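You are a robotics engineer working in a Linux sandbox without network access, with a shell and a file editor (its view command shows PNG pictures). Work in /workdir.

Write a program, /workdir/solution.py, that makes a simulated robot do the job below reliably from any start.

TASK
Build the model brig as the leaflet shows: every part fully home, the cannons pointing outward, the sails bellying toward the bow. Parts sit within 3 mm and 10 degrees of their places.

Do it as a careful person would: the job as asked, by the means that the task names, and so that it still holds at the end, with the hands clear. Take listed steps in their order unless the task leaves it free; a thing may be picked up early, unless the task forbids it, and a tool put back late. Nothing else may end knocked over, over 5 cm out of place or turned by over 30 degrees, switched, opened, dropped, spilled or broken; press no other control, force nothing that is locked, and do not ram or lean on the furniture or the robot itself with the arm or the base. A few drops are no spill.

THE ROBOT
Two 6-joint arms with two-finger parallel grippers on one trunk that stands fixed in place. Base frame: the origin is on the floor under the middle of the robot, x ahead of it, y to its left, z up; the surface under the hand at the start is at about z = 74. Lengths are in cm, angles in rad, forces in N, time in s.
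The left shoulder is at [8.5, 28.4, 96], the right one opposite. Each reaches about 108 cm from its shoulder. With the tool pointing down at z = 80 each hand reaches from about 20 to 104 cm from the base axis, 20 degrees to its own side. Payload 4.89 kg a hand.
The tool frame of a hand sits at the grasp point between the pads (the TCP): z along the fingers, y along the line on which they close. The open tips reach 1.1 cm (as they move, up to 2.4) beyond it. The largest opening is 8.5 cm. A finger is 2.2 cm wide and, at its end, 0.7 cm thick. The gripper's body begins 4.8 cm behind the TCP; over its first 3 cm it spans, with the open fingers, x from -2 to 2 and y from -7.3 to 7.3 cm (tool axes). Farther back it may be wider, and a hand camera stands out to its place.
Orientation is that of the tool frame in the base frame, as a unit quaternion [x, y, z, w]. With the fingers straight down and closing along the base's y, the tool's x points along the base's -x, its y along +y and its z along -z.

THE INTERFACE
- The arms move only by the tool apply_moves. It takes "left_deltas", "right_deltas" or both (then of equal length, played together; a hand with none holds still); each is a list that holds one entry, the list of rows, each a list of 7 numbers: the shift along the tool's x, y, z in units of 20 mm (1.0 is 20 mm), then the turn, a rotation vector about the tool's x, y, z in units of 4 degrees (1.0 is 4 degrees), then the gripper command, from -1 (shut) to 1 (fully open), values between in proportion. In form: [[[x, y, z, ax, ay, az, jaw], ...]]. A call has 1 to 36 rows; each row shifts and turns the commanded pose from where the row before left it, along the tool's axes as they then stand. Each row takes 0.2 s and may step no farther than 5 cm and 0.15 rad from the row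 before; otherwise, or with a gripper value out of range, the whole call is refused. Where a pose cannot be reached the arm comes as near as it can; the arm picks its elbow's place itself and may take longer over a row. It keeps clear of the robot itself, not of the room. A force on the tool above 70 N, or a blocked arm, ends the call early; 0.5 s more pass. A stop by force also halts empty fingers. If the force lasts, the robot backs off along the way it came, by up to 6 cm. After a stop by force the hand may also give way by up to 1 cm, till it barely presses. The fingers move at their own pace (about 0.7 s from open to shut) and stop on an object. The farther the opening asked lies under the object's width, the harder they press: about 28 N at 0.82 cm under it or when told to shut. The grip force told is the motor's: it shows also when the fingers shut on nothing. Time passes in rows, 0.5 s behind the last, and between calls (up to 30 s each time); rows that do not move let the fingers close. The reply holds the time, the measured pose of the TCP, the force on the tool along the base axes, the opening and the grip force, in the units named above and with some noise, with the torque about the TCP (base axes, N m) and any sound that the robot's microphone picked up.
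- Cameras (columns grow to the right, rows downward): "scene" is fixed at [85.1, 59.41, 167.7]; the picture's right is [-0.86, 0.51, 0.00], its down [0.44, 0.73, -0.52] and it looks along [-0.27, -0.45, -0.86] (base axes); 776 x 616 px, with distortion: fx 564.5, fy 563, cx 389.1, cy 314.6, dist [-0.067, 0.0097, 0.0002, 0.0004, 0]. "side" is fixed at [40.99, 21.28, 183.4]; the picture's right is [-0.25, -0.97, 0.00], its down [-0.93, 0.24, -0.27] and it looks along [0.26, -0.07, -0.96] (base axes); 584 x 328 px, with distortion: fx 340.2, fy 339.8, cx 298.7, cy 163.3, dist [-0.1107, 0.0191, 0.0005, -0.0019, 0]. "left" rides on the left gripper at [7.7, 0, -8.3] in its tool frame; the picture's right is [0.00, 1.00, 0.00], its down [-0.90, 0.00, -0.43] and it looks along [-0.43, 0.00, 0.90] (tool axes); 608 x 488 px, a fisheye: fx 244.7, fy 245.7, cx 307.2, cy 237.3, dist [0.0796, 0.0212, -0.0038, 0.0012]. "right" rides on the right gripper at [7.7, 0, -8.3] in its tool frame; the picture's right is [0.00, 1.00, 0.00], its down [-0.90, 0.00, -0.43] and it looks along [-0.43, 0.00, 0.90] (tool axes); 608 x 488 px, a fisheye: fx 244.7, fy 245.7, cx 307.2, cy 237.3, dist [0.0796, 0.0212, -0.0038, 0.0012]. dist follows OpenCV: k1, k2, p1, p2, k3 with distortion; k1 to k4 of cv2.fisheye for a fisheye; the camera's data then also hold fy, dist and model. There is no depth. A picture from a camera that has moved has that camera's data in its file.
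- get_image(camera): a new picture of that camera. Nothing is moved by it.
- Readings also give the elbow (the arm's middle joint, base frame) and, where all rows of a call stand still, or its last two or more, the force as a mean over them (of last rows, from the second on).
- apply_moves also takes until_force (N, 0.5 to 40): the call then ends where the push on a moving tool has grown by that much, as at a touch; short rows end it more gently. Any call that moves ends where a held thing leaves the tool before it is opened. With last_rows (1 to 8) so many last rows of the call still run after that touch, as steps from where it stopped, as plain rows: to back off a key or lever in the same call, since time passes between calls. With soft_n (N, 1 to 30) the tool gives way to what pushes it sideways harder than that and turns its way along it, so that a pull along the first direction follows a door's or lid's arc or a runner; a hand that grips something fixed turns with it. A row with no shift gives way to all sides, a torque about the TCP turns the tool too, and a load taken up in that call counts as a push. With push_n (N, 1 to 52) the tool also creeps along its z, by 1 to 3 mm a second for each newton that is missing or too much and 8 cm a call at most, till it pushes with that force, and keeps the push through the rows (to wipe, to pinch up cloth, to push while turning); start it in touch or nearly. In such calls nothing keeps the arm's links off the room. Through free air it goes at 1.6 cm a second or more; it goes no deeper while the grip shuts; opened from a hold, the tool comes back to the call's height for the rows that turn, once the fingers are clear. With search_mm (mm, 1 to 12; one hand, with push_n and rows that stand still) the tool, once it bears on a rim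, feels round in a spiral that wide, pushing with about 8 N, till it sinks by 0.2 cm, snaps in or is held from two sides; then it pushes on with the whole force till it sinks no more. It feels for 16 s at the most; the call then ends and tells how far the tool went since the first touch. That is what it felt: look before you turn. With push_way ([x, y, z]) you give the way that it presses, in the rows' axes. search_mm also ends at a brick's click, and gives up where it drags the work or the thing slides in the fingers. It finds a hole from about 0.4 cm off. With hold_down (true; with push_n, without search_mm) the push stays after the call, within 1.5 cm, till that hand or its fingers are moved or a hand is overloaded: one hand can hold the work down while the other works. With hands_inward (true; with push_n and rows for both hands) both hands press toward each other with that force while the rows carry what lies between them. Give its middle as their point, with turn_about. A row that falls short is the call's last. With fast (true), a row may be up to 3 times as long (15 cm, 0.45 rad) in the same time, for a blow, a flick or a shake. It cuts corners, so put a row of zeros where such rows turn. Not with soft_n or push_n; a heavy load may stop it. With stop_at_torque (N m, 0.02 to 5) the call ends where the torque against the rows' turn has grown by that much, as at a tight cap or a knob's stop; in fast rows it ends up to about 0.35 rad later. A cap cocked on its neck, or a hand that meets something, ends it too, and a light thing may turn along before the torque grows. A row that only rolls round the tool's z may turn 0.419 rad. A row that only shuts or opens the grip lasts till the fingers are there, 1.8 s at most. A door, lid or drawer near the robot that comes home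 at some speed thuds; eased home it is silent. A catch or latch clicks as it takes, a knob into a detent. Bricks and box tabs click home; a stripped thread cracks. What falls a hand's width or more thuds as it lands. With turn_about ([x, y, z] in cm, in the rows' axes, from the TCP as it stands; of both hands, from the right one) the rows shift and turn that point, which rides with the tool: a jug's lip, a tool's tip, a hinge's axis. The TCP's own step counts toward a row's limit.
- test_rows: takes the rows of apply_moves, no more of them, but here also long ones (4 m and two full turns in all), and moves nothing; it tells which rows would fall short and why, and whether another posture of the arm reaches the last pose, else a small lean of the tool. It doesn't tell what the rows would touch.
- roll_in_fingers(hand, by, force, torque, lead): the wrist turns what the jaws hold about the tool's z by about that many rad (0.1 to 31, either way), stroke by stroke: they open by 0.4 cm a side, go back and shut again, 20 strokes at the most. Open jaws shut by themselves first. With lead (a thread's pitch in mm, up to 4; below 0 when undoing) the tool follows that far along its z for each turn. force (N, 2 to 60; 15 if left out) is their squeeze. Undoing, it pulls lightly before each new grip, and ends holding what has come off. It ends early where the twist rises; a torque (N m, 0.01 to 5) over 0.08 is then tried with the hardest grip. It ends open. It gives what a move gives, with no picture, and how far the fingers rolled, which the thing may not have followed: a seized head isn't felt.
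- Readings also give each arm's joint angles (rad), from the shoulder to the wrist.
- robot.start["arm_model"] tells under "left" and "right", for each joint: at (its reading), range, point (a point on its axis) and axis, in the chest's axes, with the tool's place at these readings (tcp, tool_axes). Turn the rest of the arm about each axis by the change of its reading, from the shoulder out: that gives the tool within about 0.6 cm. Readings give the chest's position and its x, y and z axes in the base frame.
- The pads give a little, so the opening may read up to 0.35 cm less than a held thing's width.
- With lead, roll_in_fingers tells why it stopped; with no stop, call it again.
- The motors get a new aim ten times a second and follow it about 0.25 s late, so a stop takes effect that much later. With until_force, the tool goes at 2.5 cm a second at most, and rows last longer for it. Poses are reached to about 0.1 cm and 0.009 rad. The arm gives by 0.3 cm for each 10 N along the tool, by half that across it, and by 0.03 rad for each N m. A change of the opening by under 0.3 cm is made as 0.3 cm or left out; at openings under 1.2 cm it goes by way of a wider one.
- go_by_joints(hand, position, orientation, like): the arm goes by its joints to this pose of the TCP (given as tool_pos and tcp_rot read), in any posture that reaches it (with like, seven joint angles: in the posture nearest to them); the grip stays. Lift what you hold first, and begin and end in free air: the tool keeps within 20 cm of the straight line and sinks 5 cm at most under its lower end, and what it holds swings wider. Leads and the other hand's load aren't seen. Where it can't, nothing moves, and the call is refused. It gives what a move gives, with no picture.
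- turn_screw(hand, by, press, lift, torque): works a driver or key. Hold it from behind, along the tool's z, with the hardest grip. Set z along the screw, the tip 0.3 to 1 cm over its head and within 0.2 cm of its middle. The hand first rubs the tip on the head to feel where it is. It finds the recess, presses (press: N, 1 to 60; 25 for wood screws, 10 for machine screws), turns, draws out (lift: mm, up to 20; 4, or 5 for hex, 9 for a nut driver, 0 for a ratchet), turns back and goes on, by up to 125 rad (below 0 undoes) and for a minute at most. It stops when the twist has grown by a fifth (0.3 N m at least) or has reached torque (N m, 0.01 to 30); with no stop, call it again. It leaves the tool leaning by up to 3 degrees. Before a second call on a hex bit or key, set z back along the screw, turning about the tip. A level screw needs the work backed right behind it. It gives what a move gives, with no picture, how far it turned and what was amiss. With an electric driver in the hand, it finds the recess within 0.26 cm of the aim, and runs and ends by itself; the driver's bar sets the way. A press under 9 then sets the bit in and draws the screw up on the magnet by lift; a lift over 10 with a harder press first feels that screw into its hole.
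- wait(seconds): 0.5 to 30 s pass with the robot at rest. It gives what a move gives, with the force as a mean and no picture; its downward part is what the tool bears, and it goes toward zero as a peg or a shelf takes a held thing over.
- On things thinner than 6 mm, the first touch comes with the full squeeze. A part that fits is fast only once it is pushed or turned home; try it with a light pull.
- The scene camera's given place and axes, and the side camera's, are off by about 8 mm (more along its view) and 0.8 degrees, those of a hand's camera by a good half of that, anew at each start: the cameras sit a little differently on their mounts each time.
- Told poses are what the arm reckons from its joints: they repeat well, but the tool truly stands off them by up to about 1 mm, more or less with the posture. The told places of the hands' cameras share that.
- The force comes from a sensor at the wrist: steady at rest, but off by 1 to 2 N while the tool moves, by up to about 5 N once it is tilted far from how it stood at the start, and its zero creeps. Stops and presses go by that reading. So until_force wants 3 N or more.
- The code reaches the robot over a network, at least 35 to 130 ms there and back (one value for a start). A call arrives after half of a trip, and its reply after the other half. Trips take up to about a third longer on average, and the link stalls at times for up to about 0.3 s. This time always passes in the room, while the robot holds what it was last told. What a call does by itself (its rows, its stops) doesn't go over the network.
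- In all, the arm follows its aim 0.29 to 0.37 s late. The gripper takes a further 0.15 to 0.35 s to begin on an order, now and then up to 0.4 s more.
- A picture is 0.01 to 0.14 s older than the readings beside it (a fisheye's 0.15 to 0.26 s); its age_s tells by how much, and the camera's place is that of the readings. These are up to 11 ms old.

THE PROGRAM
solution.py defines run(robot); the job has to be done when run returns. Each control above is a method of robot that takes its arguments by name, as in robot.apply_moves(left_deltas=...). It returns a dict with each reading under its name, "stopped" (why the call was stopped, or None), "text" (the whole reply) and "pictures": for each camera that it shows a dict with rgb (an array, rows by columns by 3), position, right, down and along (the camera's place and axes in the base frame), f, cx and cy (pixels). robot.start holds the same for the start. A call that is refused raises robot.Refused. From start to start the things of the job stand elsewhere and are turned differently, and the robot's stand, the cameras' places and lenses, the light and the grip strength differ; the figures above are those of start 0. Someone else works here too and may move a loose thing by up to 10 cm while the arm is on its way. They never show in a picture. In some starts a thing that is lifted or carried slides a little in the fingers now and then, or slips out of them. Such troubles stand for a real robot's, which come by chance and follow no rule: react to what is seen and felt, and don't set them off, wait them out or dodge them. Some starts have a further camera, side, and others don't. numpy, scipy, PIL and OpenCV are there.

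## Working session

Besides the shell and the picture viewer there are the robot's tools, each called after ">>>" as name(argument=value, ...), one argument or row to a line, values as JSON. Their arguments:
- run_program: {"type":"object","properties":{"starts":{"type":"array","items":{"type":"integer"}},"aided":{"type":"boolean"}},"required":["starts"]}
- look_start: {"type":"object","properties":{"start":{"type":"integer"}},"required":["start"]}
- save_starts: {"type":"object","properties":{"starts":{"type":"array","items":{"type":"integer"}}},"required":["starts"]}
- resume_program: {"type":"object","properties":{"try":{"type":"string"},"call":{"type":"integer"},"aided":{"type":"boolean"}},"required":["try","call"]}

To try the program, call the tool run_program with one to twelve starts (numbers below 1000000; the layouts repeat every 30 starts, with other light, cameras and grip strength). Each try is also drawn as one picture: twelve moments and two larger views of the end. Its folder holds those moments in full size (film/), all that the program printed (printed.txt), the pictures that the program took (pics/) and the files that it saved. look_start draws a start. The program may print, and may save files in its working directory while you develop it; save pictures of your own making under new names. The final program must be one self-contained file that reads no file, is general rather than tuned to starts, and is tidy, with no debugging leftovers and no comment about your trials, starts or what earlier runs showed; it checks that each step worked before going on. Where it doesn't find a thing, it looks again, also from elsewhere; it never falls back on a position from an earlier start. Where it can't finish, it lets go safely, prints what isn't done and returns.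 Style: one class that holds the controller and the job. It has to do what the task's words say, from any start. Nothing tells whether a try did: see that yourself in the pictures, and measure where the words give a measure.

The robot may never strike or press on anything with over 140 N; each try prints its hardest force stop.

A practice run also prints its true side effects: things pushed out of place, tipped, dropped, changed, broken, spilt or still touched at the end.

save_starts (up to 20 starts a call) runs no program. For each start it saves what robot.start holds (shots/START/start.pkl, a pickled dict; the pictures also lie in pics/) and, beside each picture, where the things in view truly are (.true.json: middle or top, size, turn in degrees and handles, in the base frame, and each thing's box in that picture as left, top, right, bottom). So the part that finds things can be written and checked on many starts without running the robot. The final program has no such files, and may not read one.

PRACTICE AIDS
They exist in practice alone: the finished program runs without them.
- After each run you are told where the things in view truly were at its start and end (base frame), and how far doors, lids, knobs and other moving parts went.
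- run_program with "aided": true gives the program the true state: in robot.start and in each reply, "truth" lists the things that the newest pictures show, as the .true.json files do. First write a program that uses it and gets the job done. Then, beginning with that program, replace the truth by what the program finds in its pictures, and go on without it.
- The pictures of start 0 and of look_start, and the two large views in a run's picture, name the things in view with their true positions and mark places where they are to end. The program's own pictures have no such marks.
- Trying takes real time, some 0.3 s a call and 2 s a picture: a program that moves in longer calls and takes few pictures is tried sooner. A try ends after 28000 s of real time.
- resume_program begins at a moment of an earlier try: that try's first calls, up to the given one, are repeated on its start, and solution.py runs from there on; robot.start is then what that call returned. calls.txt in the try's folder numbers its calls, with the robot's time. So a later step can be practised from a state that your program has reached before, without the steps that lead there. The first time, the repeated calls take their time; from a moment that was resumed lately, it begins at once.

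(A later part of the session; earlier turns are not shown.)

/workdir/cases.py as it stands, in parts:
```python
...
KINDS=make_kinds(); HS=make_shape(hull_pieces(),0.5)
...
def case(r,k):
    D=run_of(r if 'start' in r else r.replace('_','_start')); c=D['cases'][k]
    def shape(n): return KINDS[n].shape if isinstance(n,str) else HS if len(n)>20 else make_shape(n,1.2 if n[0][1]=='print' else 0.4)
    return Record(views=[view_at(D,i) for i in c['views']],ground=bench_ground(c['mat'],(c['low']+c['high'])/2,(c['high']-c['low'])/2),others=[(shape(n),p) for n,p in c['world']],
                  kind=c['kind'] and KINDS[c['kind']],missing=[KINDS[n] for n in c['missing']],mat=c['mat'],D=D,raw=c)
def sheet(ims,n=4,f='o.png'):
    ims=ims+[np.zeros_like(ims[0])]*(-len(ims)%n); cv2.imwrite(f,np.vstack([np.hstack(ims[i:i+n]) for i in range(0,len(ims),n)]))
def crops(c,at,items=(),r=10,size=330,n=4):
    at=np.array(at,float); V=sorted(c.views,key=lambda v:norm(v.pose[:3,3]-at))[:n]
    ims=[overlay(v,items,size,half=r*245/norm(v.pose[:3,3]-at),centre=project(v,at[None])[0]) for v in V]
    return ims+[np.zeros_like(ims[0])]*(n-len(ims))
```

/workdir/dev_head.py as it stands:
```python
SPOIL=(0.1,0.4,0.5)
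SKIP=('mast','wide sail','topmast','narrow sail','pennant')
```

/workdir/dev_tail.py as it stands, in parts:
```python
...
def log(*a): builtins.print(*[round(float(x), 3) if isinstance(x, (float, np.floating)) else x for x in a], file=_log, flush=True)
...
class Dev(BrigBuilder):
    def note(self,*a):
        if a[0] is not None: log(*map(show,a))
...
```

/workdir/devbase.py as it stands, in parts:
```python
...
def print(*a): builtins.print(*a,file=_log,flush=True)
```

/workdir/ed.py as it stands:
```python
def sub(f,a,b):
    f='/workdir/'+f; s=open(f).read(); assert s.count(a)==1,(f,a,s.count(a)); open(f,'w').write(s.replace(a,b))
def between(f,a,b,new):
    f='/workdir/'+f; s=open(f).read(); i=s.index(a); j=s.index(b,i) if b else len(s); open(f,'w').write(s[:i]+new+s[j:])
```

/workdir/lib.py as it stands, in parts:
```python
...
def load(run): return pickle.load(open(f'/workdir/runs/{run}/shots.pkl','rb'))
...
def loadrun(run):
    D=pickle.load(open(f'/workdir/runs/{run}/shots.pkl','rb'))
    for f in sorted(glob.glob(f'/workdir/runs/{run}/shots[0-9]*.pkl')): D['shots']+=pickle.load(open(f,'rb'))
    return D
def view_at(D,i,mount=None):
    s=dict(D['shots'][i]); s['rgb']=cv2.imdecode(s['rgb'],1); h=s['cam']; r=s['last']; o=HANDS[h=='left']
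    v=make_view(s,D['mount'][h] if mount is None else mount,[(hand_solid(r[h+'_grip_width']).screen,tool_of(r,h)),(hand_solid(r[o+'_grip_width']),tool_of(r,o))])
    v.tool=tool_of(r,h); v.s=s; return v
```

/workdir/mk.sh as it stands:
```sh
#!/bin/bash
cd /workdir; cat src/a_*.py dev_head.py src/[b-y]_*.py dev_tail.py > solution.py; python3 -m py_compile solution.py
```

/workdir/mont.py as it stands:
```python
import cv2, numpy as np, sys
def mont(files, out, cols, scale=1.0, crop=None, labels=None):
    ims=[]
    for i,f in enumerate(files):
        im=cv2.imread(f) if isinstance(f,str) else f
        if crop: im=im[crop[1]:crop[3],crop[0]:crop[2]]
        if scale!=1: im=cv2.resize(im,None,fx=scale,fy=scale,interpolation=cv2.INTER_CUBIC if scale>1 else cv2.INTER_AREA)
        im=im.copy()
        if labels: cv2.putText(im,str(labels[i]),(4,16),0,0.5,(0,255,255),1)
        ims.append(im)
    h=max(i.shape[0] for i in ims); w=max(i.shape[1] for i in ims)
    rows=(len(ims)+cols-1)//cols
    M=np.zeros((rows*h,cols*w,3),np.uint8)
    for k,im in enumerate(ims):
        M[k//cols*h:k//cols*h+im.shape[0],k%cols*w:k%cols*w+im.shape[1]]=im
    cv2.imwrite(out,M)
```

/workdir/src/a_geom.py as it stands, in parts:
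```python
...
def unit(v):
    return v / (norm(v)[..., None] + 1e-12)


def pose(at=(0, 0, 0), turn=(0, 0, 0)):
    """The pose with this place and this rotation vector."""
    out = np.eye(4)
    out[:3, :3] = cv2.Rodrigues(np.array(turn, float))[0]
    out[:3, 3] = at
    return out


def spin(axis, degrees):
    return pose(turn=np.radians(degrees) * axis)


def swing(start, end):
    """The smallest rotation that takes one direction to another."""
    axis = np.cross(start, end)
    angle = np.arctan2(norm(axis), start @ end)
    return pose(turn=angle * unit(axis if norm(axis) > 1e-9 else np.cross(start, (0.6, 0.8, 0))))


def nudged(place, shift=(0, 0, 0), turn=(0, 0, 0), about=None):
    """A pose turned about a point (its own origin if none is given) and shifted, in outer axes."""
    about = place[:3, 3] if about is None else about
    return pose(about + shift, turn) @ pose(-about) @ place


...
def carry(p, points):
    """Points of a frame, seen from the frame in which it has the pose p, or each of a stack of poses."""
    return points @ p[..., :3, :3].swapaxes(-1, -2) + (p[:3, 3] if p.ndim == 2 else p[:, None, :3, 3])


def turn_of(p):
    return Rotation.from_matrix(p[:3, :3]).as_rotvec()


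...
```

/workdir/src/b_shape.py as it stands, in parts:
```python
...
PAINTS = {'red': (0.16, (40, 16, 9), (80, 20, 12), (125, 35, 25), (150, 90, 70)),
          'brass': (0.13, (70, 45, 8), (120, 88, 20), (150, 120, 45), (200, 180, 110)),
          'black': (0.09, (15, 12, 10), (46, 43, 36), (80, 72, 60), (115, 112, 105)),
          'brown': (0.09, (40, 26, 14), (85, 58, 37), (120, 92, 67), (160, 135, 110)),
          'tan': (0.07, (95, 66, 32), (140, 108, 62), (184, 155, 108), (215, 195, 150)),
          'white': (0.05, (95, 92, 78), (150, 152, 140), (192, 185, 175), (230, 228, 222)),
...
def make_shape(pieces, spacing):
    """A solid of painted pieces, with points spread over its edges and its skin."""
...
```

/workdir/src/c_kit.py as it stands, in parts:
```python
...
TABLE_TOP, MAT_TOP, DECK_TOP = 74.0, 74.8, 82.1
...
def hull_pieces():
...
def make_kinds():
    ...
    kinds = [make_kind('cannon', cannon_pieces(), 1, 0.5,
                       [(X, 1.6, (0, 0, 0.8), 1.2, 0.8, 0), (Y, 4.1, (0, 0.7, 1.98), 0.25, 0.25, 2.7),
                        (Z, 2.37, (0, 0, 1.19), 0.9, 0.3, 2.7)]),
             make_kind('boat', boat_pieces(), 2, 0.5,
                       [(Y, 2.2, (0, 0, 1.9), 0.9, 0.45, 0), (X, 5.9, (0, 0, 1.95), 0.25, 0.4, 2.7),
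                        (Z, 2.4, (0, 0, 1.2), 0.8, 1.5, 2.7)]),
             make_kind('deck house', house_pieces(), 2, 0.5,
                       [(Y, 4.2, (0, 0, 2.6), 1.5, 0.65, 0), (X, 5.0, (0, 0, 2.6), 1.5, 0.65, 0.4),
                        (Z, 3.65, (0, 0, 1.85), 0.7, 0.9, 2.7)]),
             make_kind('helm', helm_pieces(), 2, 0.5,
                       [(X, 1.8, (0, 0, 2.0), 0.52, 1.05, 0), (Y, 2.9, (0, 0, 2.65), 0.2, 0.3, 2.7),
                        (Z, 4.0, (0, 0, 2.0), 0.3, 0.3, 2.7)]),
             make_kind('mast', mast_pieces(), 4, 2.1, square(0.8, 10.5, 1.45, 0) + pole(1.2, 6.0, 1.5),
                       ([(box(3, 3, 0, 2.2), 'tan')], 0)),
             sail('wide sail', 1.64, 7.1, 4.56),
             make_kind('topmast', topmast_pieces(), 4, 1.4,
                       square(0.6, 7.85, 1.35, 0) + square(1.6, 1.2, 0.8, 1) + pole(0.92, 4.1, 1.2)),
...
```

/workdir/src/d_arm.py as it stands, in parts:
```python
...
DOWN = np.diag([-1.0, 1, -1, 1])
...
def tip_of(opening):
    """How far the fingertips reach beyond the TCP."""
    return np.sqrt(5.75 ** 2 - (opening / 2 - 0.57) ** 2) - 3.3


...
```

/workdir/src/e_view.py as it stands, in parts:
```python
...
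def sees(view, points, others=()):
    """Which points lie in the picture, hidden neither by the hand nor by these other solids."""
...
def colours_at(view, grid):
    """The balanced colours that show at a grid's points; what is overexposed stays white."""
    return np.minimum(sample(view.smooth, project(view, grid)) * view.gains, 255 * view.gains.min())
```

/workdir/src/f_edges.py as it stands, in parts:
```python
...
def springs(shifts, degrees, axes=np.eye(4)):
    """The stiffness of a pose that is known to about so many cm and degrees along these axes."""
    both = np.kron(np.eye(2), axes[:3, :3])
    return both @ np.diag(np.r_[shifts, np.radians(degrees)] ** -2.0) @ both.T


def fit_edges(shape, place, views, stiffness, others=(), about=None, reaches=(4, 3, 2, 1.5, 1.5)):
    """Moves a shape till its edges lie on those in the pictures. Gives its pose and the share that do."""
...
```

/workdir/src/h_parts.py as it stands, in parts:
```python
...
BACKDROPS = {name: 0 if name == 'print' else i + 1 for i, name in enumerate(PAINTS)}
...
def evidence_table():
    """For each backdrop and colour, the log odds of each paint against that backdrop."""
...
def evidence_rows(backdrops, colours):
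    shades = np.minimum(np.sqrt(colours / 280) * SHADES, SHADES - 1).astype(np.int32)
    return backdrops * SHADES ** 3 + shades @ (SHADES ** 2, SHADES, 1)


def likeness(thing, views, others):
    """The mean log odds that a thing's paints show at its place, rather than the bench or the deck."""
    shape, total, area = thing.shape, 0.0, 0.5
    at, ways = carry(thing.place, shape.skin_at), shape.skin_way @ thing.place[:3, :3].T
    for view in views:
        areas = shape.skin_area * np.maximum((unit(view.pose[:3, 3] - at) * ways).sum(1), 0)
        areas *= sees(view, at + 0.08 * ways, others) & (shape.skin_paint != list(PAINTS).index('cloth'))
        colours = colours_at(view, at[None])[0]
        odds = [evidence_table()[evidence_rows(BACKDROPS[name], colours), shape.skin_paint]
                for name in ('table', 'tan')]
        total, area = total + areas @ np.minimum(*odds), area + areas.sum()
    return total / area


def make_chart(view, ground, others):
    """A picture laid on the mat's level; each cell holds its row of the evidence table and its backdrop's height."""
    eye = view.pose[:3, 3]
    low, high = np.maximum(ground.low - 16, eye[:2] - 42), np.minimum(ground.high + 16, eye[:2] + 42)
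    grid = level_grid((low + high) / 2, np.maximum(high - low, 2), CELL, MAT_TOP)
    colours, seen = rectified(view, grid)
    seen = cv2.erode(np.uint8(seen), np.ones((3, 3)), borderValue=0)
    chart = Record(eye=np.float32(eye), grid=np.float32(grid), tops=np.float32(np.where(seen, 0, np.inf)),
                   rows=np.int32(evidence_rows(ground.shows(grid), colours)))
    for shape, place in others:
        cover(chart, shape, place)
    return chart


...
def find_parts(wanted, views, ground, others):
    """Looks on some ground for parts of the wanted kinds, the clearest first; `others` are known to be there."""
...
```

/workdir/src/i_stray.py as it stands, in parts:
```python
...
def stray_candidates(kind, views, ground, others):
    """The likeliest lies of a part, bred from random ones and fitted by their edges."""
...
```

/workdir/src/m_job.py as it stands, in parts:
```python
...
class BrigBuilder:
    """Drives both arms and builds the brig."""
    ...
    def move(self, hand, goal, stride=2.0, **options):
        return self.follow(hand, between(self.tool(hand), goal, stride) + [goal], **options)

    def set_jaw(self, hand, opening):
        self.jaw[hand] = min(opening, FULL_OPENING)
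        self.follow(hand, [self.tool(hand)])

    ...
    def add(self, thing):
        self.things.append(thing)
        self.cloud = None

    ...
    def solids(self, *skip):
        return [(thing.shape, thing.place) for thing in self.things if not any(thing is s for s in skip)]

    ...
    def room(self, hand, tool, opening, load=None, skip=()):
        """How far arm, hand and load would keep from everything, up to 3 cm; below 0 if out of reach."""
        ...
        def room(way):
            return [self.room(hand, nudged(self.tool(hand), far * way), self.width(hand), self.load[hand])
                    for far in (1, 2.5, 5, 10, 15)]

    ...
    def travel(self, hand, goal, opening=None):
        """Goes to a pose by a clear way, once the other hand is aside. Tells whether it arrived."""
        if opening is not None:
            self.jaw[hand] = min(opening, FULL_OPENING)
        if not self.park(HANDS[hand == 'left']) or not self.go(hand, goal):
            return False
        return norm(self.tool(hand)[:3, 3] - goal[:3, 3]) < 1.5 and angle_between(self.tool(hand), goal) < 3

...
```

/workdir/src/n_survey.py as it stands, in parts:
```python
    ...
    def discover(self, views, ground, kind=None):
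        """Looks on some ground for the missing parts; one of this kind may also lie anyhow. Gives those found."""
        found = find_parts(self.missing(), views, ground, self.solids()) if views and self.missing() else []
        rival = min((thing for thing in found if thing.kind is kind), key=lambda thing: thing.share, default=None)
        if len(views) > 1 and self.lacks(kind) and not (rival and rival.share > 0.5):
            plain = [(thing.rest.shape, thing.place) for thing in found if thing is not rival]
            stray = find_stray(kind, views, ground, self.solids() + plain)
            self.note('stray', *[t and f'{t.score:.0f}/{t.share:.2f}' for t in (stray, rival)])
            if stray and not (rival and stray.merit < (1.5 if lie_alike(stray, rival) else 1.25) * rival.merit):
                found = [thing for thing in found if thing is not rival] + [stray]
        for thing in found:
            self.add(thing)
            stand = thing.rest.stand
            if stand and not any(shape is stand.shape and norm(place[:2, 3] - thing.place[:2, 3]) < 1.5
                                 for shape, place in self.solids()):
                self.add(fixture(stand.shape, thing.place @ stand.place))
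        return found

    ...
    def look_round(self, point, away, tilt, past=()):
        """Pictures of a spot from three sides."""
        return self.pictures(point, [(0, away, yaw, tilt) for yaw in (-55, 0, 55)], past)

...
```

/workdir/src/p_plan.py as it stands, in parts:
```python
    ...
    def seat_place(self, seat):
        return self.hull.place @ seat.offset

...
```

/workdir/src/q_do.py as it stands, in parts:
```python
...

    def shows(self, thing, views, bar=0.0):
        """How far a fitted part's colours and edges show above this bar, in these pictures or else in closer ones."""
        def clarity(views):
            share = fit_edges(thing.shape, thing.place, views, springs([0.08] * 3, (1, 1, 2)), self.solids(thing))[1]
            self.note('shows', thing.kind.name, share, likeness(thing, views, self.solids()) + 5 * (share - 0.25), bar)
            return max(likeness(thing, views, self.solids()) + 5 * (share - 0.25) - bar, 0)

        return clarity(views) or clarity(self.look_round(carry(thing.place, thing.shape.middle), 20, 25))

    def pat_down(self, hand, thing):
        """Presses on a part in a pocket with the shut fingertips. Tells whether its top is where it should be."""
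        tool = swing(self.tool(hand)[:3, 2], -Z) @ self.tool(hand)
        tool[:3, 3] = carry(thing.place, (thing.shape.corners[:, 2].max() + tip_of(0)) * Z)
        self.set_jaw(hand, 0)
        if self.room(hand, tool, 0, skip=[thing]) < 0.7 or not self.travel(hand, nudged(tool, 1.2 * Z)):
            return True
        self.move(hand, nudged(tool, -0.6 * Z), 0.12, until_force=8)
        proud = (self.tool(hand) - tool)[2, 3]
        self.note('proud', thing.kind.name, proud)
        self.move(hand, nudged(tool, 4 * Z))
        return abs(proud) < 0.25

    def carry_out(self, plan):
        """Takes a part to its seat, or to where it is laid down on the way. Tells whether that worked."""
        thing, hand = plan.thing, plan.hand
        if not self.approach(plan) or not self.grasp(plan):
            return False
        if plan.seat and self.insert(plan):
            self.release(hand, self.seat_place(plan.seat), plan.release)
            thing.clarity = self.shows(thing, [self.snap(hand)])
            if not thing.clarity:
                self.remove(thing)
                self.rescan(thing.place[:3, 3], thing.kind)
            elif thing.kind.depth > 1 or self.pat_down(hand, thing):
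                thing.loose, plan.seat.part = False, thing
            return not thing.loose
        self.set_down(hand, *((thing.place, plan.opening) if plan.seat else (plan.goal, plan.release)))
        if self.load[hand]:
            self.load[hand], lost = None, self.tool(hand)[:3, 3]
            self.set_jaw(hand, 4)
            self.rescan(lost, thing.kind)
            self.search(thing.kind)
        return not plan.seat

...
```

View /workdir/o.png

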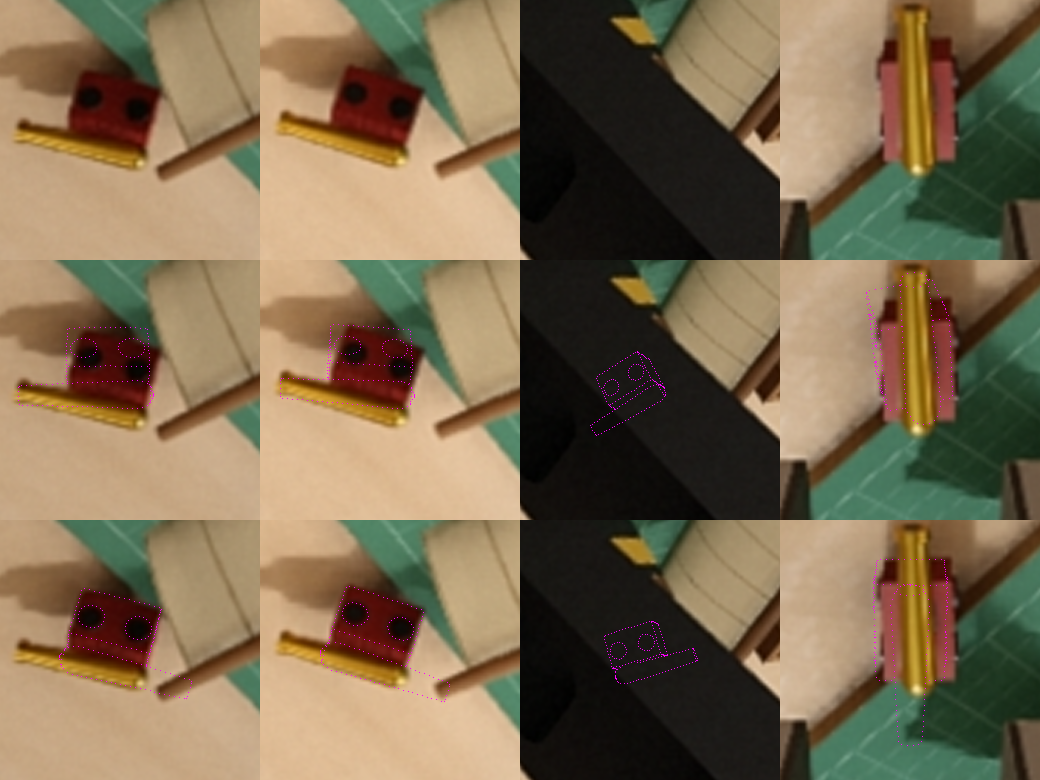

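```bash
cd /workdir && cat cases.py t43.py det.sh
```

```text
from devlib import *
import functools
KINDS=make_kinds(); HS=make_shape(hull_pieces(),0.5)
@functools.lru_cache(1)
def run_of(r): return loadrun(r)
def case(r,k):
    D=run_of(r if 'start' in r else r.replace('_','_start')); c=D['cases'][k]
    def shape(n): return KINDS[n].shape if isinstance(n,str) else HS if len(n)>20 else make_shape(n,1.2 if n[0][1]=='print' else 0.4)
    return Record(views=[view_at(D,i) for i in c['views']],ground=bench_ground(c['mat'],(c['low']+c['high'])/2,(c['high']-c['low'])/2),others=[(shape(n),p) for n,p in c['world']],
                  kind=c['kind'] and KINDS[c['kind']],missing=[KINDS[n] for n in c['missing']],mat=c['mat'],D=D,raw=c)
def sheet(ims,n=4,f='o.png'):
    ims=ims+[np.zeros_like(ims[0])]*(-len(ims)%n); cv2.imwrite(f,np.vstack([np.hstack(ims[i:i+n]) for i in range(0,len(ims),n)]))
def crops(c,at,items=(),r=10,size=330,n=4):
    at=np.array(at,float); V=sorted(c.views,key=lambda v:norm(v.pose[:3,3]-at))[:n]
    ims=[overlay(v,items,size,half=r*245/norm(v.pose[:3,3]-at),centre=project(v,at[None])[0]) for v in V]
    return ims+[np.zeros_like(ims[0])]*(n-len(ims))
from cases import *
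CASES=[('022_84',10),('022_83',17),('022_83',18),('022_66',20),('022_66',21),('022_66',22),('022_73',17),('022_73',18),('022_73',19),('022_63',38),('022_63',39),('022_63',40),('022_63',41),('022_84',11),
 ('022_66',10),('022_66',11),('022_66',14),('022_66',15),('022_73',13),('022_73',14),('022_69',6),('022_69',7),('022_69',8),('022_69',9),('022_83',10),('022_83',12),('022_69',3),('022_84',5),('022_63',19),('022_63',22),('022_63',26),('022_63',30),('022_73',24),('022_73',28),('022_66',17),('022_73',7)]
if __name__=='__main__':
    ims=[]
    for r,k in CASES[int(sys.argv[1]):int(sys.argv[2])]:
        c=case(r,k); t=time.process_time(); T=sorted(stray_candidates(c.kind,c.views,c.ground,c.others),key=lambda t:-t.merit); t=time.process_time()-t; b=T[0]
        o=[x for x in T if not lie_alike(x,b)][:1]
        print(r,k,c.kind.name,f'{t:.0f}s',*[f'| {x.place[:3,3].round(1)} {x.place[2,:3].round(1)} {x.score:.0f}/{x.share:.2f} L{likeness(x,c.views,c.others+[(x.shape,x.place)]):.1f}' for x in [b]+o],flush=True)
        im=crops(c,carry(b.place,b.shape.middle),[(b.shape,b.place)],b.shape.radius*1.3+1,260,2); cv2.putText(im[0],f'{r} {k}',(3,14),0,0.5,(0,255,255)); ims+=im
    sheet(ims,6,sys.argv[3] if len(sys.argv)>3 else 'o.png')
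cd /workdir; R=$(ls -d runs/01[2-9]_* runs/02*_* 2>/dev/null | grep -v "015_\|016_\|013_start33" | xargs -n1 basename | while read r; do [ -f runs/$r/shots.pkl ] && echo $r; done | awk -F_ '!s[$2]++')
A=$(echo "$R" | awk 'NR%2'); B=$(echo "$R" | awk 'NR%2==0'); python3 t8.py $A > h1.txt 2>&1 & python3 t8.py $B > h2.txt 2>&1; wait; cat h1.txt h2.txt | cut -c1-200
```

```bash
cd /workdir && cat > t53.py <<'E'
from cases import *
import lib
c=case('026_1002',1)
mp=lib.make_part
def mp2(g,*a):
    t=mp(g,*a); print('  guess',g.place[:3,3],np.degrees(turn_of(g.place)).round(),f'{g.score:.1f}',g.on_edge,'->',t.place[:3,3],np.degrees(turn_of(t.place)).round(),f'{t.share:.2f}'); T.append(t); return t
lib.make_part=mp2; T=[]
f=find_parts(c.missing,c.views,c.ground,c.others); print([(round(t.score,1),round(t.share,2)) for t in T])
for t in sorted(stray_candidates(c.kind,c.views,c.ground,c.others),key=lambda t:-t.merit)[:40:4]: print(t.place[:3,3],np.degrees(turn_of(t.place)).round(),f'{t.score:.1f} {t.share:.2f}')
E
python3 t53.py; cat t8.py
```

```text
  guess [83.729 36.457 74.   ] [  -0.   -0. -145.] 23.3 False -> [83.853 36.255 74.006] [  -0.    0. -146.] 0.34
  guess [83.496 36.462 74.164] [ 6.  4. 41.] 21.9 True -> [83.073 36.075 74.34 ] [ 8. 18. 44.] 0.53
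  guess [82.671 35.565 74.791] [ -91.  -33. -113.] 21.8 True -> [82.496 35.301 75.061] [ -77.  -17. -115.] 0.51
  guess [82.551 35.73  74.811] [32. 32. 82.] 21.1 True -> [82.497 35.912 74.86 ] [39. 32. 83.] 0.28
  guess [82.853 35.656 74.84 ] [-99. -44. -99.] 20.7 False -> [82.763 35.568 74.964] [-104.  -29.  -96.] 0.44
  guess [82.771 35.693 74.84 ] [-18.  89.  18.] 20.2 False -> [82.861 35.718 74.794] [-25.  91.  39.] 0.44
  guess [83.002 36.288 74.662] [30. 14. 58.] 19.7 True -> [83.001 35.971 74.48 ] [ 8. 17. 44.] 0.54
  guess [83.793 35.427 75.605] [ -55. -117.  -27.] 17.2 True -> [83.454 35.193 75.976] [ -47. -118.  -33.] 0.34
[(np.float64(21.5), np.float64(0.34)), (np.float64(20.5), np.float64(0.53)), (np.float64(19.2), np.float64(0.51)), (np.float64(18.9), np.float64(0.28)), (np.float64(18.0), np.float64(0.44)), (np.float64(15.4), np.float64(0.44)), (np.float64(20.0), np.float64(0.54)), (np.float64(16.0), np.float64(0.34))]
[83.017 35.965 74.477] [ -21.    8. -133.] 24.2 0.66
[83.013 35.964 74.458] [ -22.    8. -133.] 24.3 0.65
[83.013 35.962 74.475] [ -21.    8. -133.] 24.3 0.65
[83.034 35.993 74.447] [ -21.    9. -133.] 24.3 0.65
[83.019 35.973 74.453] [ -22.    8. -133.] 24.3 0.65
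[82.993 35.956 74.434] [ -24.    7. -133.] 24.1 0.60
[82.52  35.344 75.02 ] [ -76.  -16. -113.] 20.2 0.52
[82.283 35.095 75.001] [-45.  24. -61.] 20.1 0.42
[82.186 35.195 75.353] [-28.  52. -16.] 17.7 0.31
from devlib import *
import re
kinds=make_kinds(); hs=make_shape(hull_pieces(),0.5); ls=make_shape(leaflet_pieces(),1.2)
wanted=[s.kind for st in make_seats(kinds) for s in st]
for r in sys.argv[1:]:
    D=loadrun(r); L=open(f'runs/{r}/log.txt').read(); m=re.search(r'DISCOVER (\d+) views',L)
    n=int(m[1]) if m else 20; last=int(re.findall(r'picture (\d+)',L[:m.start()])[-1]) if m else 19
    V=[view_at(D,i) for i in range(last+1-n,last+1)]; t=time.process_time()
    w=[p for nm,p,_ in V[-1].s.get('world',[]) if nm=='hull']; hull=w[0] if w else D['hull']
    m=find_mat(V,hull); l,q=find_leaflet(V,m)
    g=bench_ground(m,m[:3,3],MAT_HALF+13); F=find_parts(wanted,V,g,[(hs,hull),(ls,l)]); t=time.process_time()-t
    left=list(F); bad=[]
    for x in all_truth(int(r.split('start')[1])%30):
        n,p=truth_place(x); c=[f for f in left if f.kind.name==n and norm(carry(f.place,f.shape.middle)[:2]-x['centre'][:2])<1.2]
        if not c: bad.append(f"MISSED {n} {x['centre']} {x['tilt']}"); continue
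        f=c[0]; left=[o for o in left if o is not f]; tilt=np.degrees(np.arccos(np.clip(f.place[2,2],-1,1)))
        a=min(angle_between(f.place,p@v) for v in f.kind.variants); d=f.place[:3,3]-p[:3,3]
        if (x['tilt']>5 and abs(tilt-x['tilt'])>8) or (x['tilt']<=5 and (a>6 or norm(d)>0.35)): bad.append(f"{n} tilt {x['tilt']}/{tilt:.0f} ang {a:.0f} d {d.round(2)} sc {f.score:.0f} sh {f.share:.2f} sure {f.sure}")
    print(r,'cpu',round(t,1),'n',len(F),'unsure',sum(not f.sure for f in F),'extra',[(f.kind.name,f.place[:3,3].round().tolist(),float(round(f.place[2,2],2)),round(f.score),float(round(f.share,2))) for f in left],*['\n      '+b for b in bad],flush=True)
```

```bash
cd /workdir && cat > t54.py <<'E'
from devlib import *
import re,os,collections
kinds=make_kinds(); hs=make_shape(hull_pieces(),0.5)
def releases(r):
    f=f'runs/{r}/rel.pkl'
    if not os.path.exists(f):
        D=loadrun(r); L=open(f'runs/{r}/log.txt').read().split('INSPECT')[0]; out=[]
        for i,n in re.findall(r'w [\d.]+ \n +\[\d+\] picture (\d+) \w+\nshows ([a-z ]+) [\d.]+ [\d.]+',L):
            out.append(dict(run=r,i=int(i),name=n,shot=D['shots'][int(i)],mount=D['mount']))
        pickle.dump(out,open(f,'wb'))
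    return pickle.load(open(f,'rb'))
def viewof(m): return view_at(dict(shots=[m['shot']],mount=m['mount']),0)
def world(m): return [(hs if n=='hull' else kinds[n].shape,p) for n,p,_ in m['shot']['world'] if n]
def allrel(*p): return [m for r in sorted(os.listdir('runs')) if r[:3] in p for m in releases(r)]
if __name__=='__main__':
  R=collections.defaultdict(list)
  for m in allrel('019','020','021','023','025','026'):
    k=kinds[m['name']]
    if len(k.variants)>1: continue
    v=viewof(m); W=world(m); place=W[-1][1]; oth=W[:-1]; assert W[-1][0] is k.shape
    def cl(p):
        sh=fit_edges(k.shape,p,[v],springs([0.08]*3,(1,1,2)),oth)[1]; return np.array([likeness(Record(shape=k.shape,place=p),[v],oth+[(k.shape,p)]),5*sh])
    a=cl(place); b=max((cl(place@spin(Z,t)) for t in (90,180,270)),key=sum)
    R[m['name']].append(((a-b).sum(),*(a-b),m['run'],m['i']))
  for n,v in R.items():
    v.sort(); print(n,len(v),'med %.2f'%v[len(v)//2][0],*['\n    %.2f (like %.2f share %.2f) %s %d'%x for x in v[:5]])
E
python3 t54.py
```

```text
Traceback (most recent call last):
  File "/workdir/t54.py", line 17, in <module>
    for m in allrel('019','020','021','023','025','026'):
             ~~~~~~^^^^^^^^^^^^^^^^^^^^^^^^^^^^^^^^^^^^^
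  File "/workdir/t54.py", line 14, in allrel
    def allrel(*p): return [m for r in sorted(os.listdir('runs')) if r[:3] in p for m in releases(r)]
                                                                                         ~~~~~~~~^^^
  File "/workdir/t54.py", line 7, in releases
    D=loadrun(r); L=open(f'runs/{r}/log.txt').read().split('INSPECT')[0]; out=[]
  File "/workdir/lib.py", line 17, in loadrun
    D=pickle.load(open(f'/workdir/runs/{run}/shots.pkl','rb'))
                  ~~~~^^^^^^^^^^^^^^^^^^^^^^^^^^^^^^^^^^^^^^^
FileNotFoundError: [Errno 2] No such file or directory: '/workdir/runs/019_start67/shots.pkl'
```

```bash
cd /workdir && sed -i "s/if r\[:3\] in p for/if r[:3] in p and os.path.exists(f'runs\/{r}\/shots.pkl') for/" t54.py && python3 t54.py
```

```text
cannon 104 med 1.27 
    -1.62 (like -1.13 share -0.50) 026_start1002 38 
    0.11 (like -0.06 share 0.16) 026_start75 31 
    0.13 (like -0.03 share 0.16) 025_start75 37 
    0.47 (like 0.05 share 0.42) 026_start1001 27 
    0.48 (like 0.23 share 0.25) 026_start78 33
wide sail 40 med 2.45 
    1.02 (like -0.08 share 1.09) 023_start81 100 
    1.23 (like 0.11 share 1.12) 023_start75 90 
    1.42 (like 0.13 share 1.30) 023_start70 120 
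    1.55 (like -0.01 share 1.55) 021_start68 65 
    1.73 (like 0.10 share 1.64) 021_start64 62
narrow sail 40 med 2.49 
    1.17 (like -0.03 share 1.20) 023_start75 126 
    1.25 (like 0.13 share 1.11) 023_start78 121 
    1.45 (like 0.14 share 1.31) 023_start71 122 
    1.84 (like 0.22 share 1.61) 025_start98 123 
    2.08 (like 0.46 share 1.62) 023_start79 132
pennant 40 med 0.58 
    -0.17 (like -0.16 share -0.01) 025_start92 129 
    -0.05 (like 0.02 share -0.08) 025_start92 134 
    0.04 (like 0.22 share -0.18) 021_start64 93 
    0.18 (like 0.23 share -0.05) 021_start64 90 
    0.22 (like 0.10 share 0.12) 023_start78 132
```

```bash
cd /workdir && cat > t55.py <<'E'
from devlib import *
b=BrigBuilder(Record(start={})); b.hull.place=pose((70,6.6,DECK_TOP))@spin(Z,-90); b.add(b.hull)
for seat in b.seats[:7]:
    t=Record(kind=seat.kind,shape=seat.kind.shape,place=b.seat_place(seat),loose=False); b.add(t); out=[]
    for yaw in (0,90,-90):
        tool=spin(Z,yaw)@DOWN; tool[:3,3]=carry(t.place,(t.shape.corners[:,2].max()+tip_of(0))*Z); out.append(b.room('left',tool,0,skip=[t]))
    print(seat.kind.name,tool[2,3],out)
E
python3 t55.py
```

```text
cannon 86.42167807552951 [np.float32(0.48894465), np.float32(0.49377078), np.float32(0.49377078)]
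cannon 86.42167807552951 [np.float32(0.48442507), np.float32(0.49377078), np.float32(0.49377078)]
cannon 86.42167807552951 [np.float32(0.4881574), np.float32(0.49377078), np.float32(0.49377078)]
cannon 86.42167807552951 [np.float32(0.5453062), np.float32(0.488801), np.float32(0.488801)]
boat 86.44167807552994 [np.float32(0.49086928), np.float32(0.50065994), np.float32(0.50065994)]
deck house 87.77167807552993 [np.float32(2.6481628), np.float32(2.8772354), np.float32(2.8772354)]
helm 87.84167807552872 [np.float32(1.8500004), np.float32(0.8275005), np.float32(0.8275005)]
```

```bash
cd /workdir && cat > t56.py <<'E'
from cases import *
import re
k=KINDS['helm']; ims=[]
for r,pick in (('026_start1002',(0,2,-1)),):
    L=open(f'runs/{r}/log.txt').read()
    F=re.findall(r'case (\d+) views[^\n]*\n   found helm \[(.*?)\] \[(.*?)\]',L)
    for j in pick:
        n,a,b=F[j]; c=case(r,int(n)); p=pose(np.array(a.split(),float),np.radians(np.array(b.split(),float)))
        ims+=crops(c,carry(p,k.shape.middle),[],3,260,3)+crops(c,carry(p,k.shape.middle),[(k.shape,p)],3,260,2)
sheet(ims,5)
E
python3 t56.py
```

```text
(no output)
```

View /workdir/o.png

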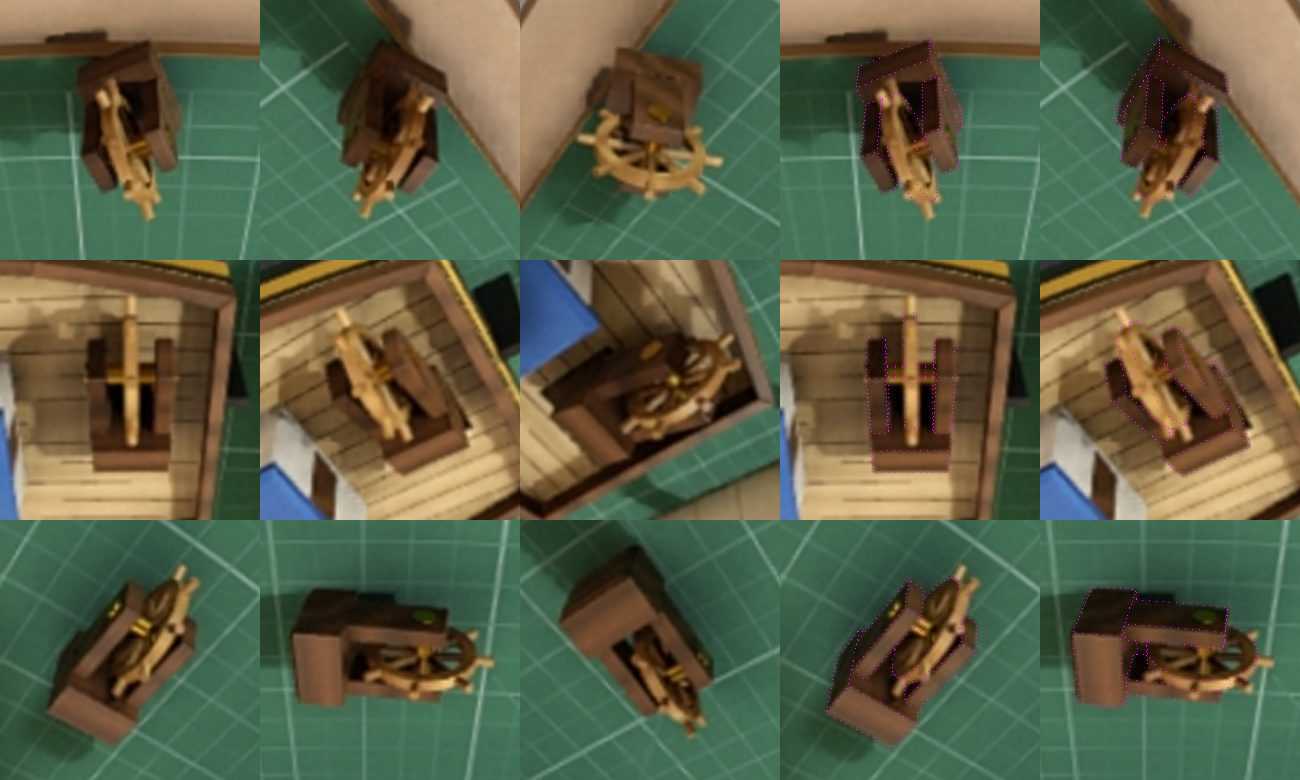

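```bash
cd /workdir && python3 - <<'E'
from ed import *
f='src/q_do.py'
between(f,'    def shows','    def carry_out','''    def shows(self, thing, views, bar=0.0):
        """How far above this bar a fitted part shows, the right way round, in these pictures or else in closer ones."""
        def margin(views):
            right, wrong = (clarity(thing.shape, thing.place @ spin(Z, turn), views, self.solids(thing))
                            for turn in (0, 180))
            self.note('shows', thing.kind.name, wrong, right, bar)
            return max(right - bar, 0) if right > wrong - 0.6 else 0

        return margin(views) or margin(self.look_round(carry(thing.place, thing.shape.middle), 20, 25))

    def pat_down(self, hand, thing):
        """Presses on a part in a pocket with the shut fingertips. Tells whether its top is where it should be."""
        height = next(width for axis, width, *_ in thing.kind.faces if axis is Z)
        tool = swing(self.tool(hand)[:3, 2], -Z) @ self.tool(hand)
        tool[:3, 3] = carry(thing.place, (height + tip_of(0)) * Z)
        self.set_jaw(hand, 0)
        for turn in (0, 90, -90, 180):
            top = tool @ spin(Z, turn)
            if self.room(hand, top, 0, skip=[thing]) > 0.2 and self.travel(hand, nudged(top, 1.2 * Z)):
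                self.move(hand, nudged(top, -0.6 * Z), 0.12, until_force=8)
                proud = (self.tool(hand) - top)[2, 3]
                self.note('proud', thing.kind.name, proud)
                self.move(hand, nudged(top, 4 * Z))
                return abs(proud) < 0.22
        return True

''')
between('src/h_parts.py','def likeness','def make_chart','''def clarity(shape, place, views, others):
    """How clearly a shape's edges show at a place, and its paints rather than the bench or the deck."""
    total, area = 0.0, 0.5
    at, ways = carry(place, shape.skin_at), shape.skin_way @ place[:3, :3].T
    for view in views:
        areas = shape.skin_area * np.maximum((unit(view.pose[:3, 3] - at) * ways).sum(1), 0)
        areas *= sees(view, at + 0.08 * ways, others + [(shape, place)])
        areas *= shape.skin_paint != list(PAINTS).index('cloth')
        colours = colours_at(view, at[None])[0]
        odds = [evidence_table()[evidence_rows(BACKDROPS[name], colours), shape.skin_paint]
                for name in ('table', 'tan')]
        total, area = total + areas @ np.minimum(*odds), area + areas.sum()
    return total / area + 5 * (fit_edges(shape, place, views, springs([0.08] * 3, (1, 1, 2)), others)[1] - 0.25)


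''')
sub('src/c_kit.py','(Z, 3.65, (0, 0, 1.85)','(Z, 3.7, (0, 0, 1.85)')
sub('src/n_survey.py','not (rival and rival.share > 0.5):','not (rival and rival.sure and rival.share > 0.5):')
E
printf "SPOIL=(0.1,0.3,0.6)\nSKIP=('helm','mast','wide sail','topmast','narrow sail','pennant')\n" > dev_head.py; ./mk.sh
```

```text
(no output)
```

>>> run_program(
  starts=[98,78,1002,1003,1004],
  aided=true,
)

```text
start 98: the program ran to its end; ended at 563 s after 273 calls; force stops 0; side effects: none; picture: runs/027_start98/film.png
truly, at the start (base frame, cm): ship cannon middle [50.3, 31.8, 76.1], turned -113.0 degrees; ship cannon middle [49.9, 21.2, 76.1], turned -71.0 degrees; ship cannon middle [59.9, 20.6, 76.1], turned -57.0 degrees; ship cannon middle [55.7, 14.4, 76.1], turned -81.0 degrees; deck house middle [54.6, -1.9, 76.7], turned 42.0 degrees; ship boat middle [56.4, 10.2, 76.0], turned -166.0 degrees; ship helm middle [52.2, -13.5, 76.8], turned -118.0 degrees; thick mast middle [76.0, -22.0, 80.9], turned -90.0 degrees; wide sail middle [73.0, 46.2, 78.9], turned -90.0 degrees; topmast middle [58.9, -30.9, 79.5], turned 110.0 degrees; narrow sail middle [57.0, 46.2, 79.1], turned -90.0 degrees; pennant middle [62.9, -20.5, 76.8], turned 127.0 degrees; thick mast middle [76.0, -29.0, 80.9], turned -90.0 degrees; wide sail middle [73.0, 38.7, 78.9], turned -90.0 degrees; topmast middle [52.6, -24.2, 79.5], turned -153.0 degrees; narrow sail middle [57.0, 38.7, 79.1], turned -90.0 degrees
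truly, at the end (base frame, cm): ship cannon middle [66.3, 6.0, 82.9], turned -90.0 degrees; ship cannon middle [66.3, 14.5, 82.9], turned -90.0 degrees; ship cannon middle [73.7, 6.0, 82.9], turned 90.0 degrees; ship cannon middle [73.7, 14.5, 82.9], turned 90.0 degrees; deck house middle [70.0, 23.3, 83.5], turned -90.0 degrees; ship boat middle [70.0, 10.2, 82.8], turned 90.0 degrees; ship helm middle [52.2, -13.5, 76.8], turned -118.0 degrees; thick mast middle [76.0, -22.0, 80.9], turned -90.0 degrees; wide sail middle [73.0, 46.2, 78.9], turned -90.0 degrees; topmast middle [58.9, -30.9, 79.5], turned 110.0 degrees; narrow sail middle [57.0, 46.2, 79.1], turned -90.0 degrees; pennant middle [62.9, -20.5, 76.8], turned 127.0 degrees; thick mast middle [76.0, -29.0, 80.9], turned -90.0 degrees; wide sail middle [73.0, 38.7, 78.9], turned -90.0 degrees; topmast middle [52.6, -24.2, 79.5], turned -153.0 degrees; narrow sail middle [57.0, 38.7, 79.1], turned -90.0 degrees
Not fitted: helm, mast, mast, wide sail, wide sail, topmast, topmast, narrow sail, narrow sail, pennant, pennant

start 78: the program ran to its end; ended at 513 s after 247 calls; force stops 0; side effects: none; picture: runs/027_start78/film.png
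truly, at the start (base frame, cm): ship cannon middle [48.9, 8.5, 76.1], turned -23.0 degrees; ship cannon middle [59.0, 14.1, 76.1], turned -45.0 degrees; ship cannon middle [61.2, 7.1, 76.1], turned 90.0 degrees; ship cannon middle [55.7, 4.4, 76.1], turned -81.0 degrees; deck house middle [49.8, -6.4, 76.7], turned 78.0 degrees; ship boat middle [57.6, -1.5, 76.0], turned -87.0 degrees; ship helm middle [61.1, -11.1, 76.8], turned 137.0 degrees; thick mast middle [76.0, -32.0, 80.9], turned -90.0 degrees; wide sail middle [73.0, 36.2, 78.9], turned -90.0 degrees; topmast middle [69.1, -29.8, 79.5], turned -37.0 degrees; narrow sail middle [57.0, 36.2, 79.1], turned -90.0 degrees; pennant middle [58.5, -42.3, 76.8], turned -36.0 degrees; thick mast middle [76.0, -39.0, 80.9], turned -90.0 degrees; wide sail middle [73.0, 28.7, 78.9], turned -90.0 degrees; topmast middle [69.4, -38.1, 79.5], turned 115.0 degrees; narrow sail middle [57.0, 28.7, 79.1], turned -90.0 degrees
truly, at the end (base frame, cm): ship cannon middle [66.3, -4.0, 82.9], turned -90.0 degrees; ship cannon middle [73.7, -4.0, 82.9], turned 90.0 degrees; ship cannon middle [73.7, 4.5, 82.9], turned 90.0 degrees; ship cannon middle [66.3, 4.5, 82.9], turned -91.0 degrees; deck house middle [70.1, 13.3, 83.5], turned 90.0 degrees; ship boat middle [70.0, 0.2, 82.8], turned -90.0 degrees; ship helm middle [61.1, -11.1, 76.8], turned 137.0 degrees; thick mast middle [76.0, -32.0, 80.9], turned -90.0 degrees; wide sail middle [73.0, 36.2, 78.9], turned -90.0 degrees; topmast middle [69.1, -29.8, 79.5], turned -37.0 degrees; narrow sail middle [57.0, 36.2, 79.1], turned -90.0 degrees; pennant middle [58.6, -42.3, 76.8], turned -37.0 degrees; thick mast middle [76.0, -39.0, 80.9], turned -90.0 degrees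; wide sail middle [73.0, 28.7, 78.9], turned -90.0 degrees; topmast middle [69.4, -38.1, 79.5], turned 115.0 degrees; narrow sail middle [57.0, 28.7, 79.1], turned -90.0 degrees
Not fitted: helm, mast, mast, wide sail, wide sail, topmast, topmast, narrow sail, narrow sail, pennant, pennant

start 1002: the program ran to its end; ended at 546 s after 268 calls; force stops 0; side effects: none; picture: runs/027_start1002/film.png
truly, at the start (base frame, cm): ship cannon middle [83.9, 35.4, 75.4], turned 49.0 degrees; ship cannon middle [56.5, -9.8, 76.1], turned -14.0 degrees; ship cannon middle [59.3, 12.5, 76.1], turned 90.0 degrees; ship cannon middle [58.0, 4.7, 76.1], turned -87.0 degrees; deck house middle [50.3, 12.0, 76.7], turned 80.0 degrees; ship boat middle [57.1, -0.4, 76.0], turned 165.0 degrees; ship helm middle [48.8, 4.0, 76.8], turned 113.0 degrees; thick mast middle [76.0, -27.0, 80.9], turned -90.0 degrees; wide sail middle [73.0, 41.2, 78.9], turned -90.0 degrees; topmast middle [63.4, -23.6, 79.5], turned 173.0 degrees; narrow sail middle [57.0, 41.2, 79.1], turned -90.0 degrees; pennant middle [49.9, -22.4, 76.8], turned -146.0 degrees; thick mast middle [76.0, -34.0, 80.9], turned -90.0 degrees; wide sail middle [73.0, 33.7, 78.9], turned -90.0 degrees; topmast middle [68.0, -29.5, 79.5], turned -10.0 degrees; narrow sail middle [57.0, 33.7, 79.1], turned -90.0 degrees
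truly, at the end (base frame, cm): ship cannon middle [73.7, 1.0, 82.9], turned 91.0 degrees; ship cannon middle [73.6, 9.5, 82.9], turned 90.0 degrees; ship cannon middle [66.2, 9.5, 82.9], turned -89.0 degrees; ship cannon middle [66.3, 1.0, 82.9], turned -90.0 degrees; deck house middle [69.9, 18.2, 83.5], turned -90.0 degrees; ship boat middle [70.0, 5.2, 82.8], turned 90.0 degrees; ship helm middle [48.8, 4.0, 76.8], turned 113.0 degrees; thick mast middle [76.0, -27.0, 80.9], turned -90.0 degrees; wide sail middle [73.0, 41.2, 78.9], turned -90.0 degrees; topmast middle [63.4, -23.6, 79.5], turned 173.0 degrees; narrow sail middle [57.0, 41.2, 79.1], turned -90.0 degrees; pennant middle [49.9, -22.4, 76.8], turned -146.0 degrees; thick mast middle [76.0, -34.0, 80.9], turned -90.0 degrees; wide sail middle [73.0, 33.7, 78.9], turned -90.0 degrees; topmast middle [68.0, -29.5, 79.5], turned -10.0 degrees; narrow sail middle [57.0, 33.7, 79.1], turned -90.0 degrees
Not fitted: helm, mast, mast, wide sail, wide sail, topmast, topmast, narrow sail, narrow sail, pennant, pennant

start 1003: the program ran to its end; ended at 609 s after 289 calls; force stops 0; side effects: none; picture: runs/027_start1003/film.png
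truly, at the start (base frame, cm): ship cannon middle [58.8, 29.3, 76.1], turned 91.0 degrees; ship cannon middle [54.0, 14.3, 76.1], turned 173.0 degrees; ship cannon middle [67.0, 9.0, 76.1], turned -8.0 degrees; ship cannon middle [60.7, 9.4, 76.1], turned -81.0 degrees; deck house middle [59.0, -10.3, 76.7], turned -7.0 degrees; ship boat middle [64.2, -1.5, 76.0], turned -4.0 degrees; ship helm middle [72.9, -39.2, 76.8], turned 154.0 degrees; thick mast middle [81.0, -27.0, 80.9], turned -90.0 degrees; wide sail middle [78.0, 41.2, 78.9], turned -90.0 degrees; topmast middle [67.7, -28.0, 79.5], turned -5.0 degrees; narrow sail middle [62.0, 41.2, 79.1], turned -90.0 degrees; pennant middle [76.0, -33.4, 76.8], turned -180.0 degrees; thick mast middle [81.0, -34.0, 80.9], turned -90.0 degrees; wide sail middle [78.0, 33.7, 78.9], turned -90.0 degrees; topmast middle [64.6, -35.4, 79.5], turned 123.0 degrees; narrow sail middle [62.0, 33.7, 79.1], turned -90.0 degrees
truly, at the end (base frame, cm): ship cannon middle [78.7, 1.0, 82.9], turned 90.0 degrees; ship cannon middle [71.3, 9.5, 82.9], turned -90.0 degrees; ship cannon middle [78.7, 9.5, 82.9], turned 90.0 degrees; ship cannon middle [71.3, 1.0, 82.9], turned -91.0 degrees; deck house middle [74.9, 18.3, 83.5], turned -90.0 degrees; ship boat middle [75.0, 5.3, 82.8], turned -90.0 degrees; ship helm middle [72.9, -39.2, 76.8], turned 154.0 degrees; thick mast middle [81.0, -27.0, 80.9], turned -90.0 degrees; wide sail middle [78.0, 41.2, 78.9], turned -90.0 degrees; topmast middle [67.7, -28.0, 79.5], turned -5.0 degrees; narrow sail middle [62.0, 41.2, 79.1], turned -90.0 degrees; pennant middle [76.0, -33.4, 76.8], turned -180.0 degrees; thick mast middle [81.0, -34.0, 80.9], turned -90.0 degrees;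 wide sail middle [78.0, 33.7, 78.9], turned -90.0 degrees; topmast middle [64.6, -35.4, 79.5], turned 123.0 degrees; narrow sail middle [62.0, 33.7, 79.1], turned -90.0 degrees
Not fitted: helm, mast, mast, wide sail, wide sail, topmast, topmast, narrow sail, narrow sail, pennant, pennant

start 1004: the program ran to its end; ended at 403 s after 204 calls; force stops 0; side effects: none; picture: runs/027_start1004/film.png
truly, at the start (base frame, cm): ship cannon middle [46.7, 14.0, 75.3], turned 9.0 degrees; ship cannon middle [60.2, 28.5, 76.1], turned 27.0 degrees; ship cannon middle [59.4, 18.8, 76.1], turned -42.0 degrees; ship cannon middle [55.7, 14.4, 76.1], turned -81.0 degrees; deck house middle [59.9, -1.3, 76.7], turned 151.0 degrees; ship boat middle [58.9, 7.7, 76.0], turned -56.0 degrees; ship helm middle [48.4, -4.5, 76.8], turned 107.0 degrees; thick mast middle [76.0, -22.0, 80.9], turned -90.0 degrees; wide sail middle [73.0, 46.2, 78.9], turned -90.0 degrees; topmast middle [69.9, -25.7, 79.5], turned 52.0 degrees; narrow sail middle [57.0, 46.2, 79.1], turned -90.0 degrees; pennant middle [85.0, -22.0, 74.7], turned 66.0 degrees; thick mast middle [76.0, -29.0, 80.9], turned -90.0 degrees; wide sail middle [73.0, 38.7, 78.9], turned -90.0 degrees; topmast middle [49.9, -21.4, 79.5], turned 61.0 degrees; narrow sail middle [57.0, 38.7, 79.1], turned -90.0 degrees
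truly, at the end (base frame, cm): ship cannon middle [66.3, 14.5, 82.9], turned -90.0 degrees; ship cannon middle [73.7, 14.5, 82.9], turned 91.0 degrees; ship cannon middle [73.7, 6.0, 82.9], turned 91.0 degrees; ship cannon middle [66.3, 6.0, 82.9], turned -90.0 degrees; deck house middle [70.0, 23.3, 83.5], turned 90.0 degrees; ship boat middle [70.0, 10.3, 82.8], turned -90.0 degrees; ship helm middle [48.4, -4.5, 76.8], turned 107.0 degrees; thick mast middle [76.0, -22.0, 80.9], turned -90.0 degrees; wide sail middle [73.0, 46.2, 78.9], turned -90.0 degrees; topmast middle [69.9, -25.7, 79.5], turned 52.0 degrees; narrow sail middle [57.0, 46.2, 79.1], turned -90.0 degrees; pennant middle [85.0, -22.0, 74.7], turned 66.0 degrees; thick mast middle [76.0, -29.0, 80.9], turned -90.0 degrees; wide sail middle [73.0, 38.7, 78.9], turned -90.0 degrees; topmast middle [49.9, -21.4, 79.5], turned 61.0 degrees; narrow sail middle [57.0, 38.7, 79.1], turned -90.0 degrees
Not fitted: helm, mast, mast, wide sail, wide sail, topmast, topmast, narrow sail, narrow sail, pennant, pennant
```

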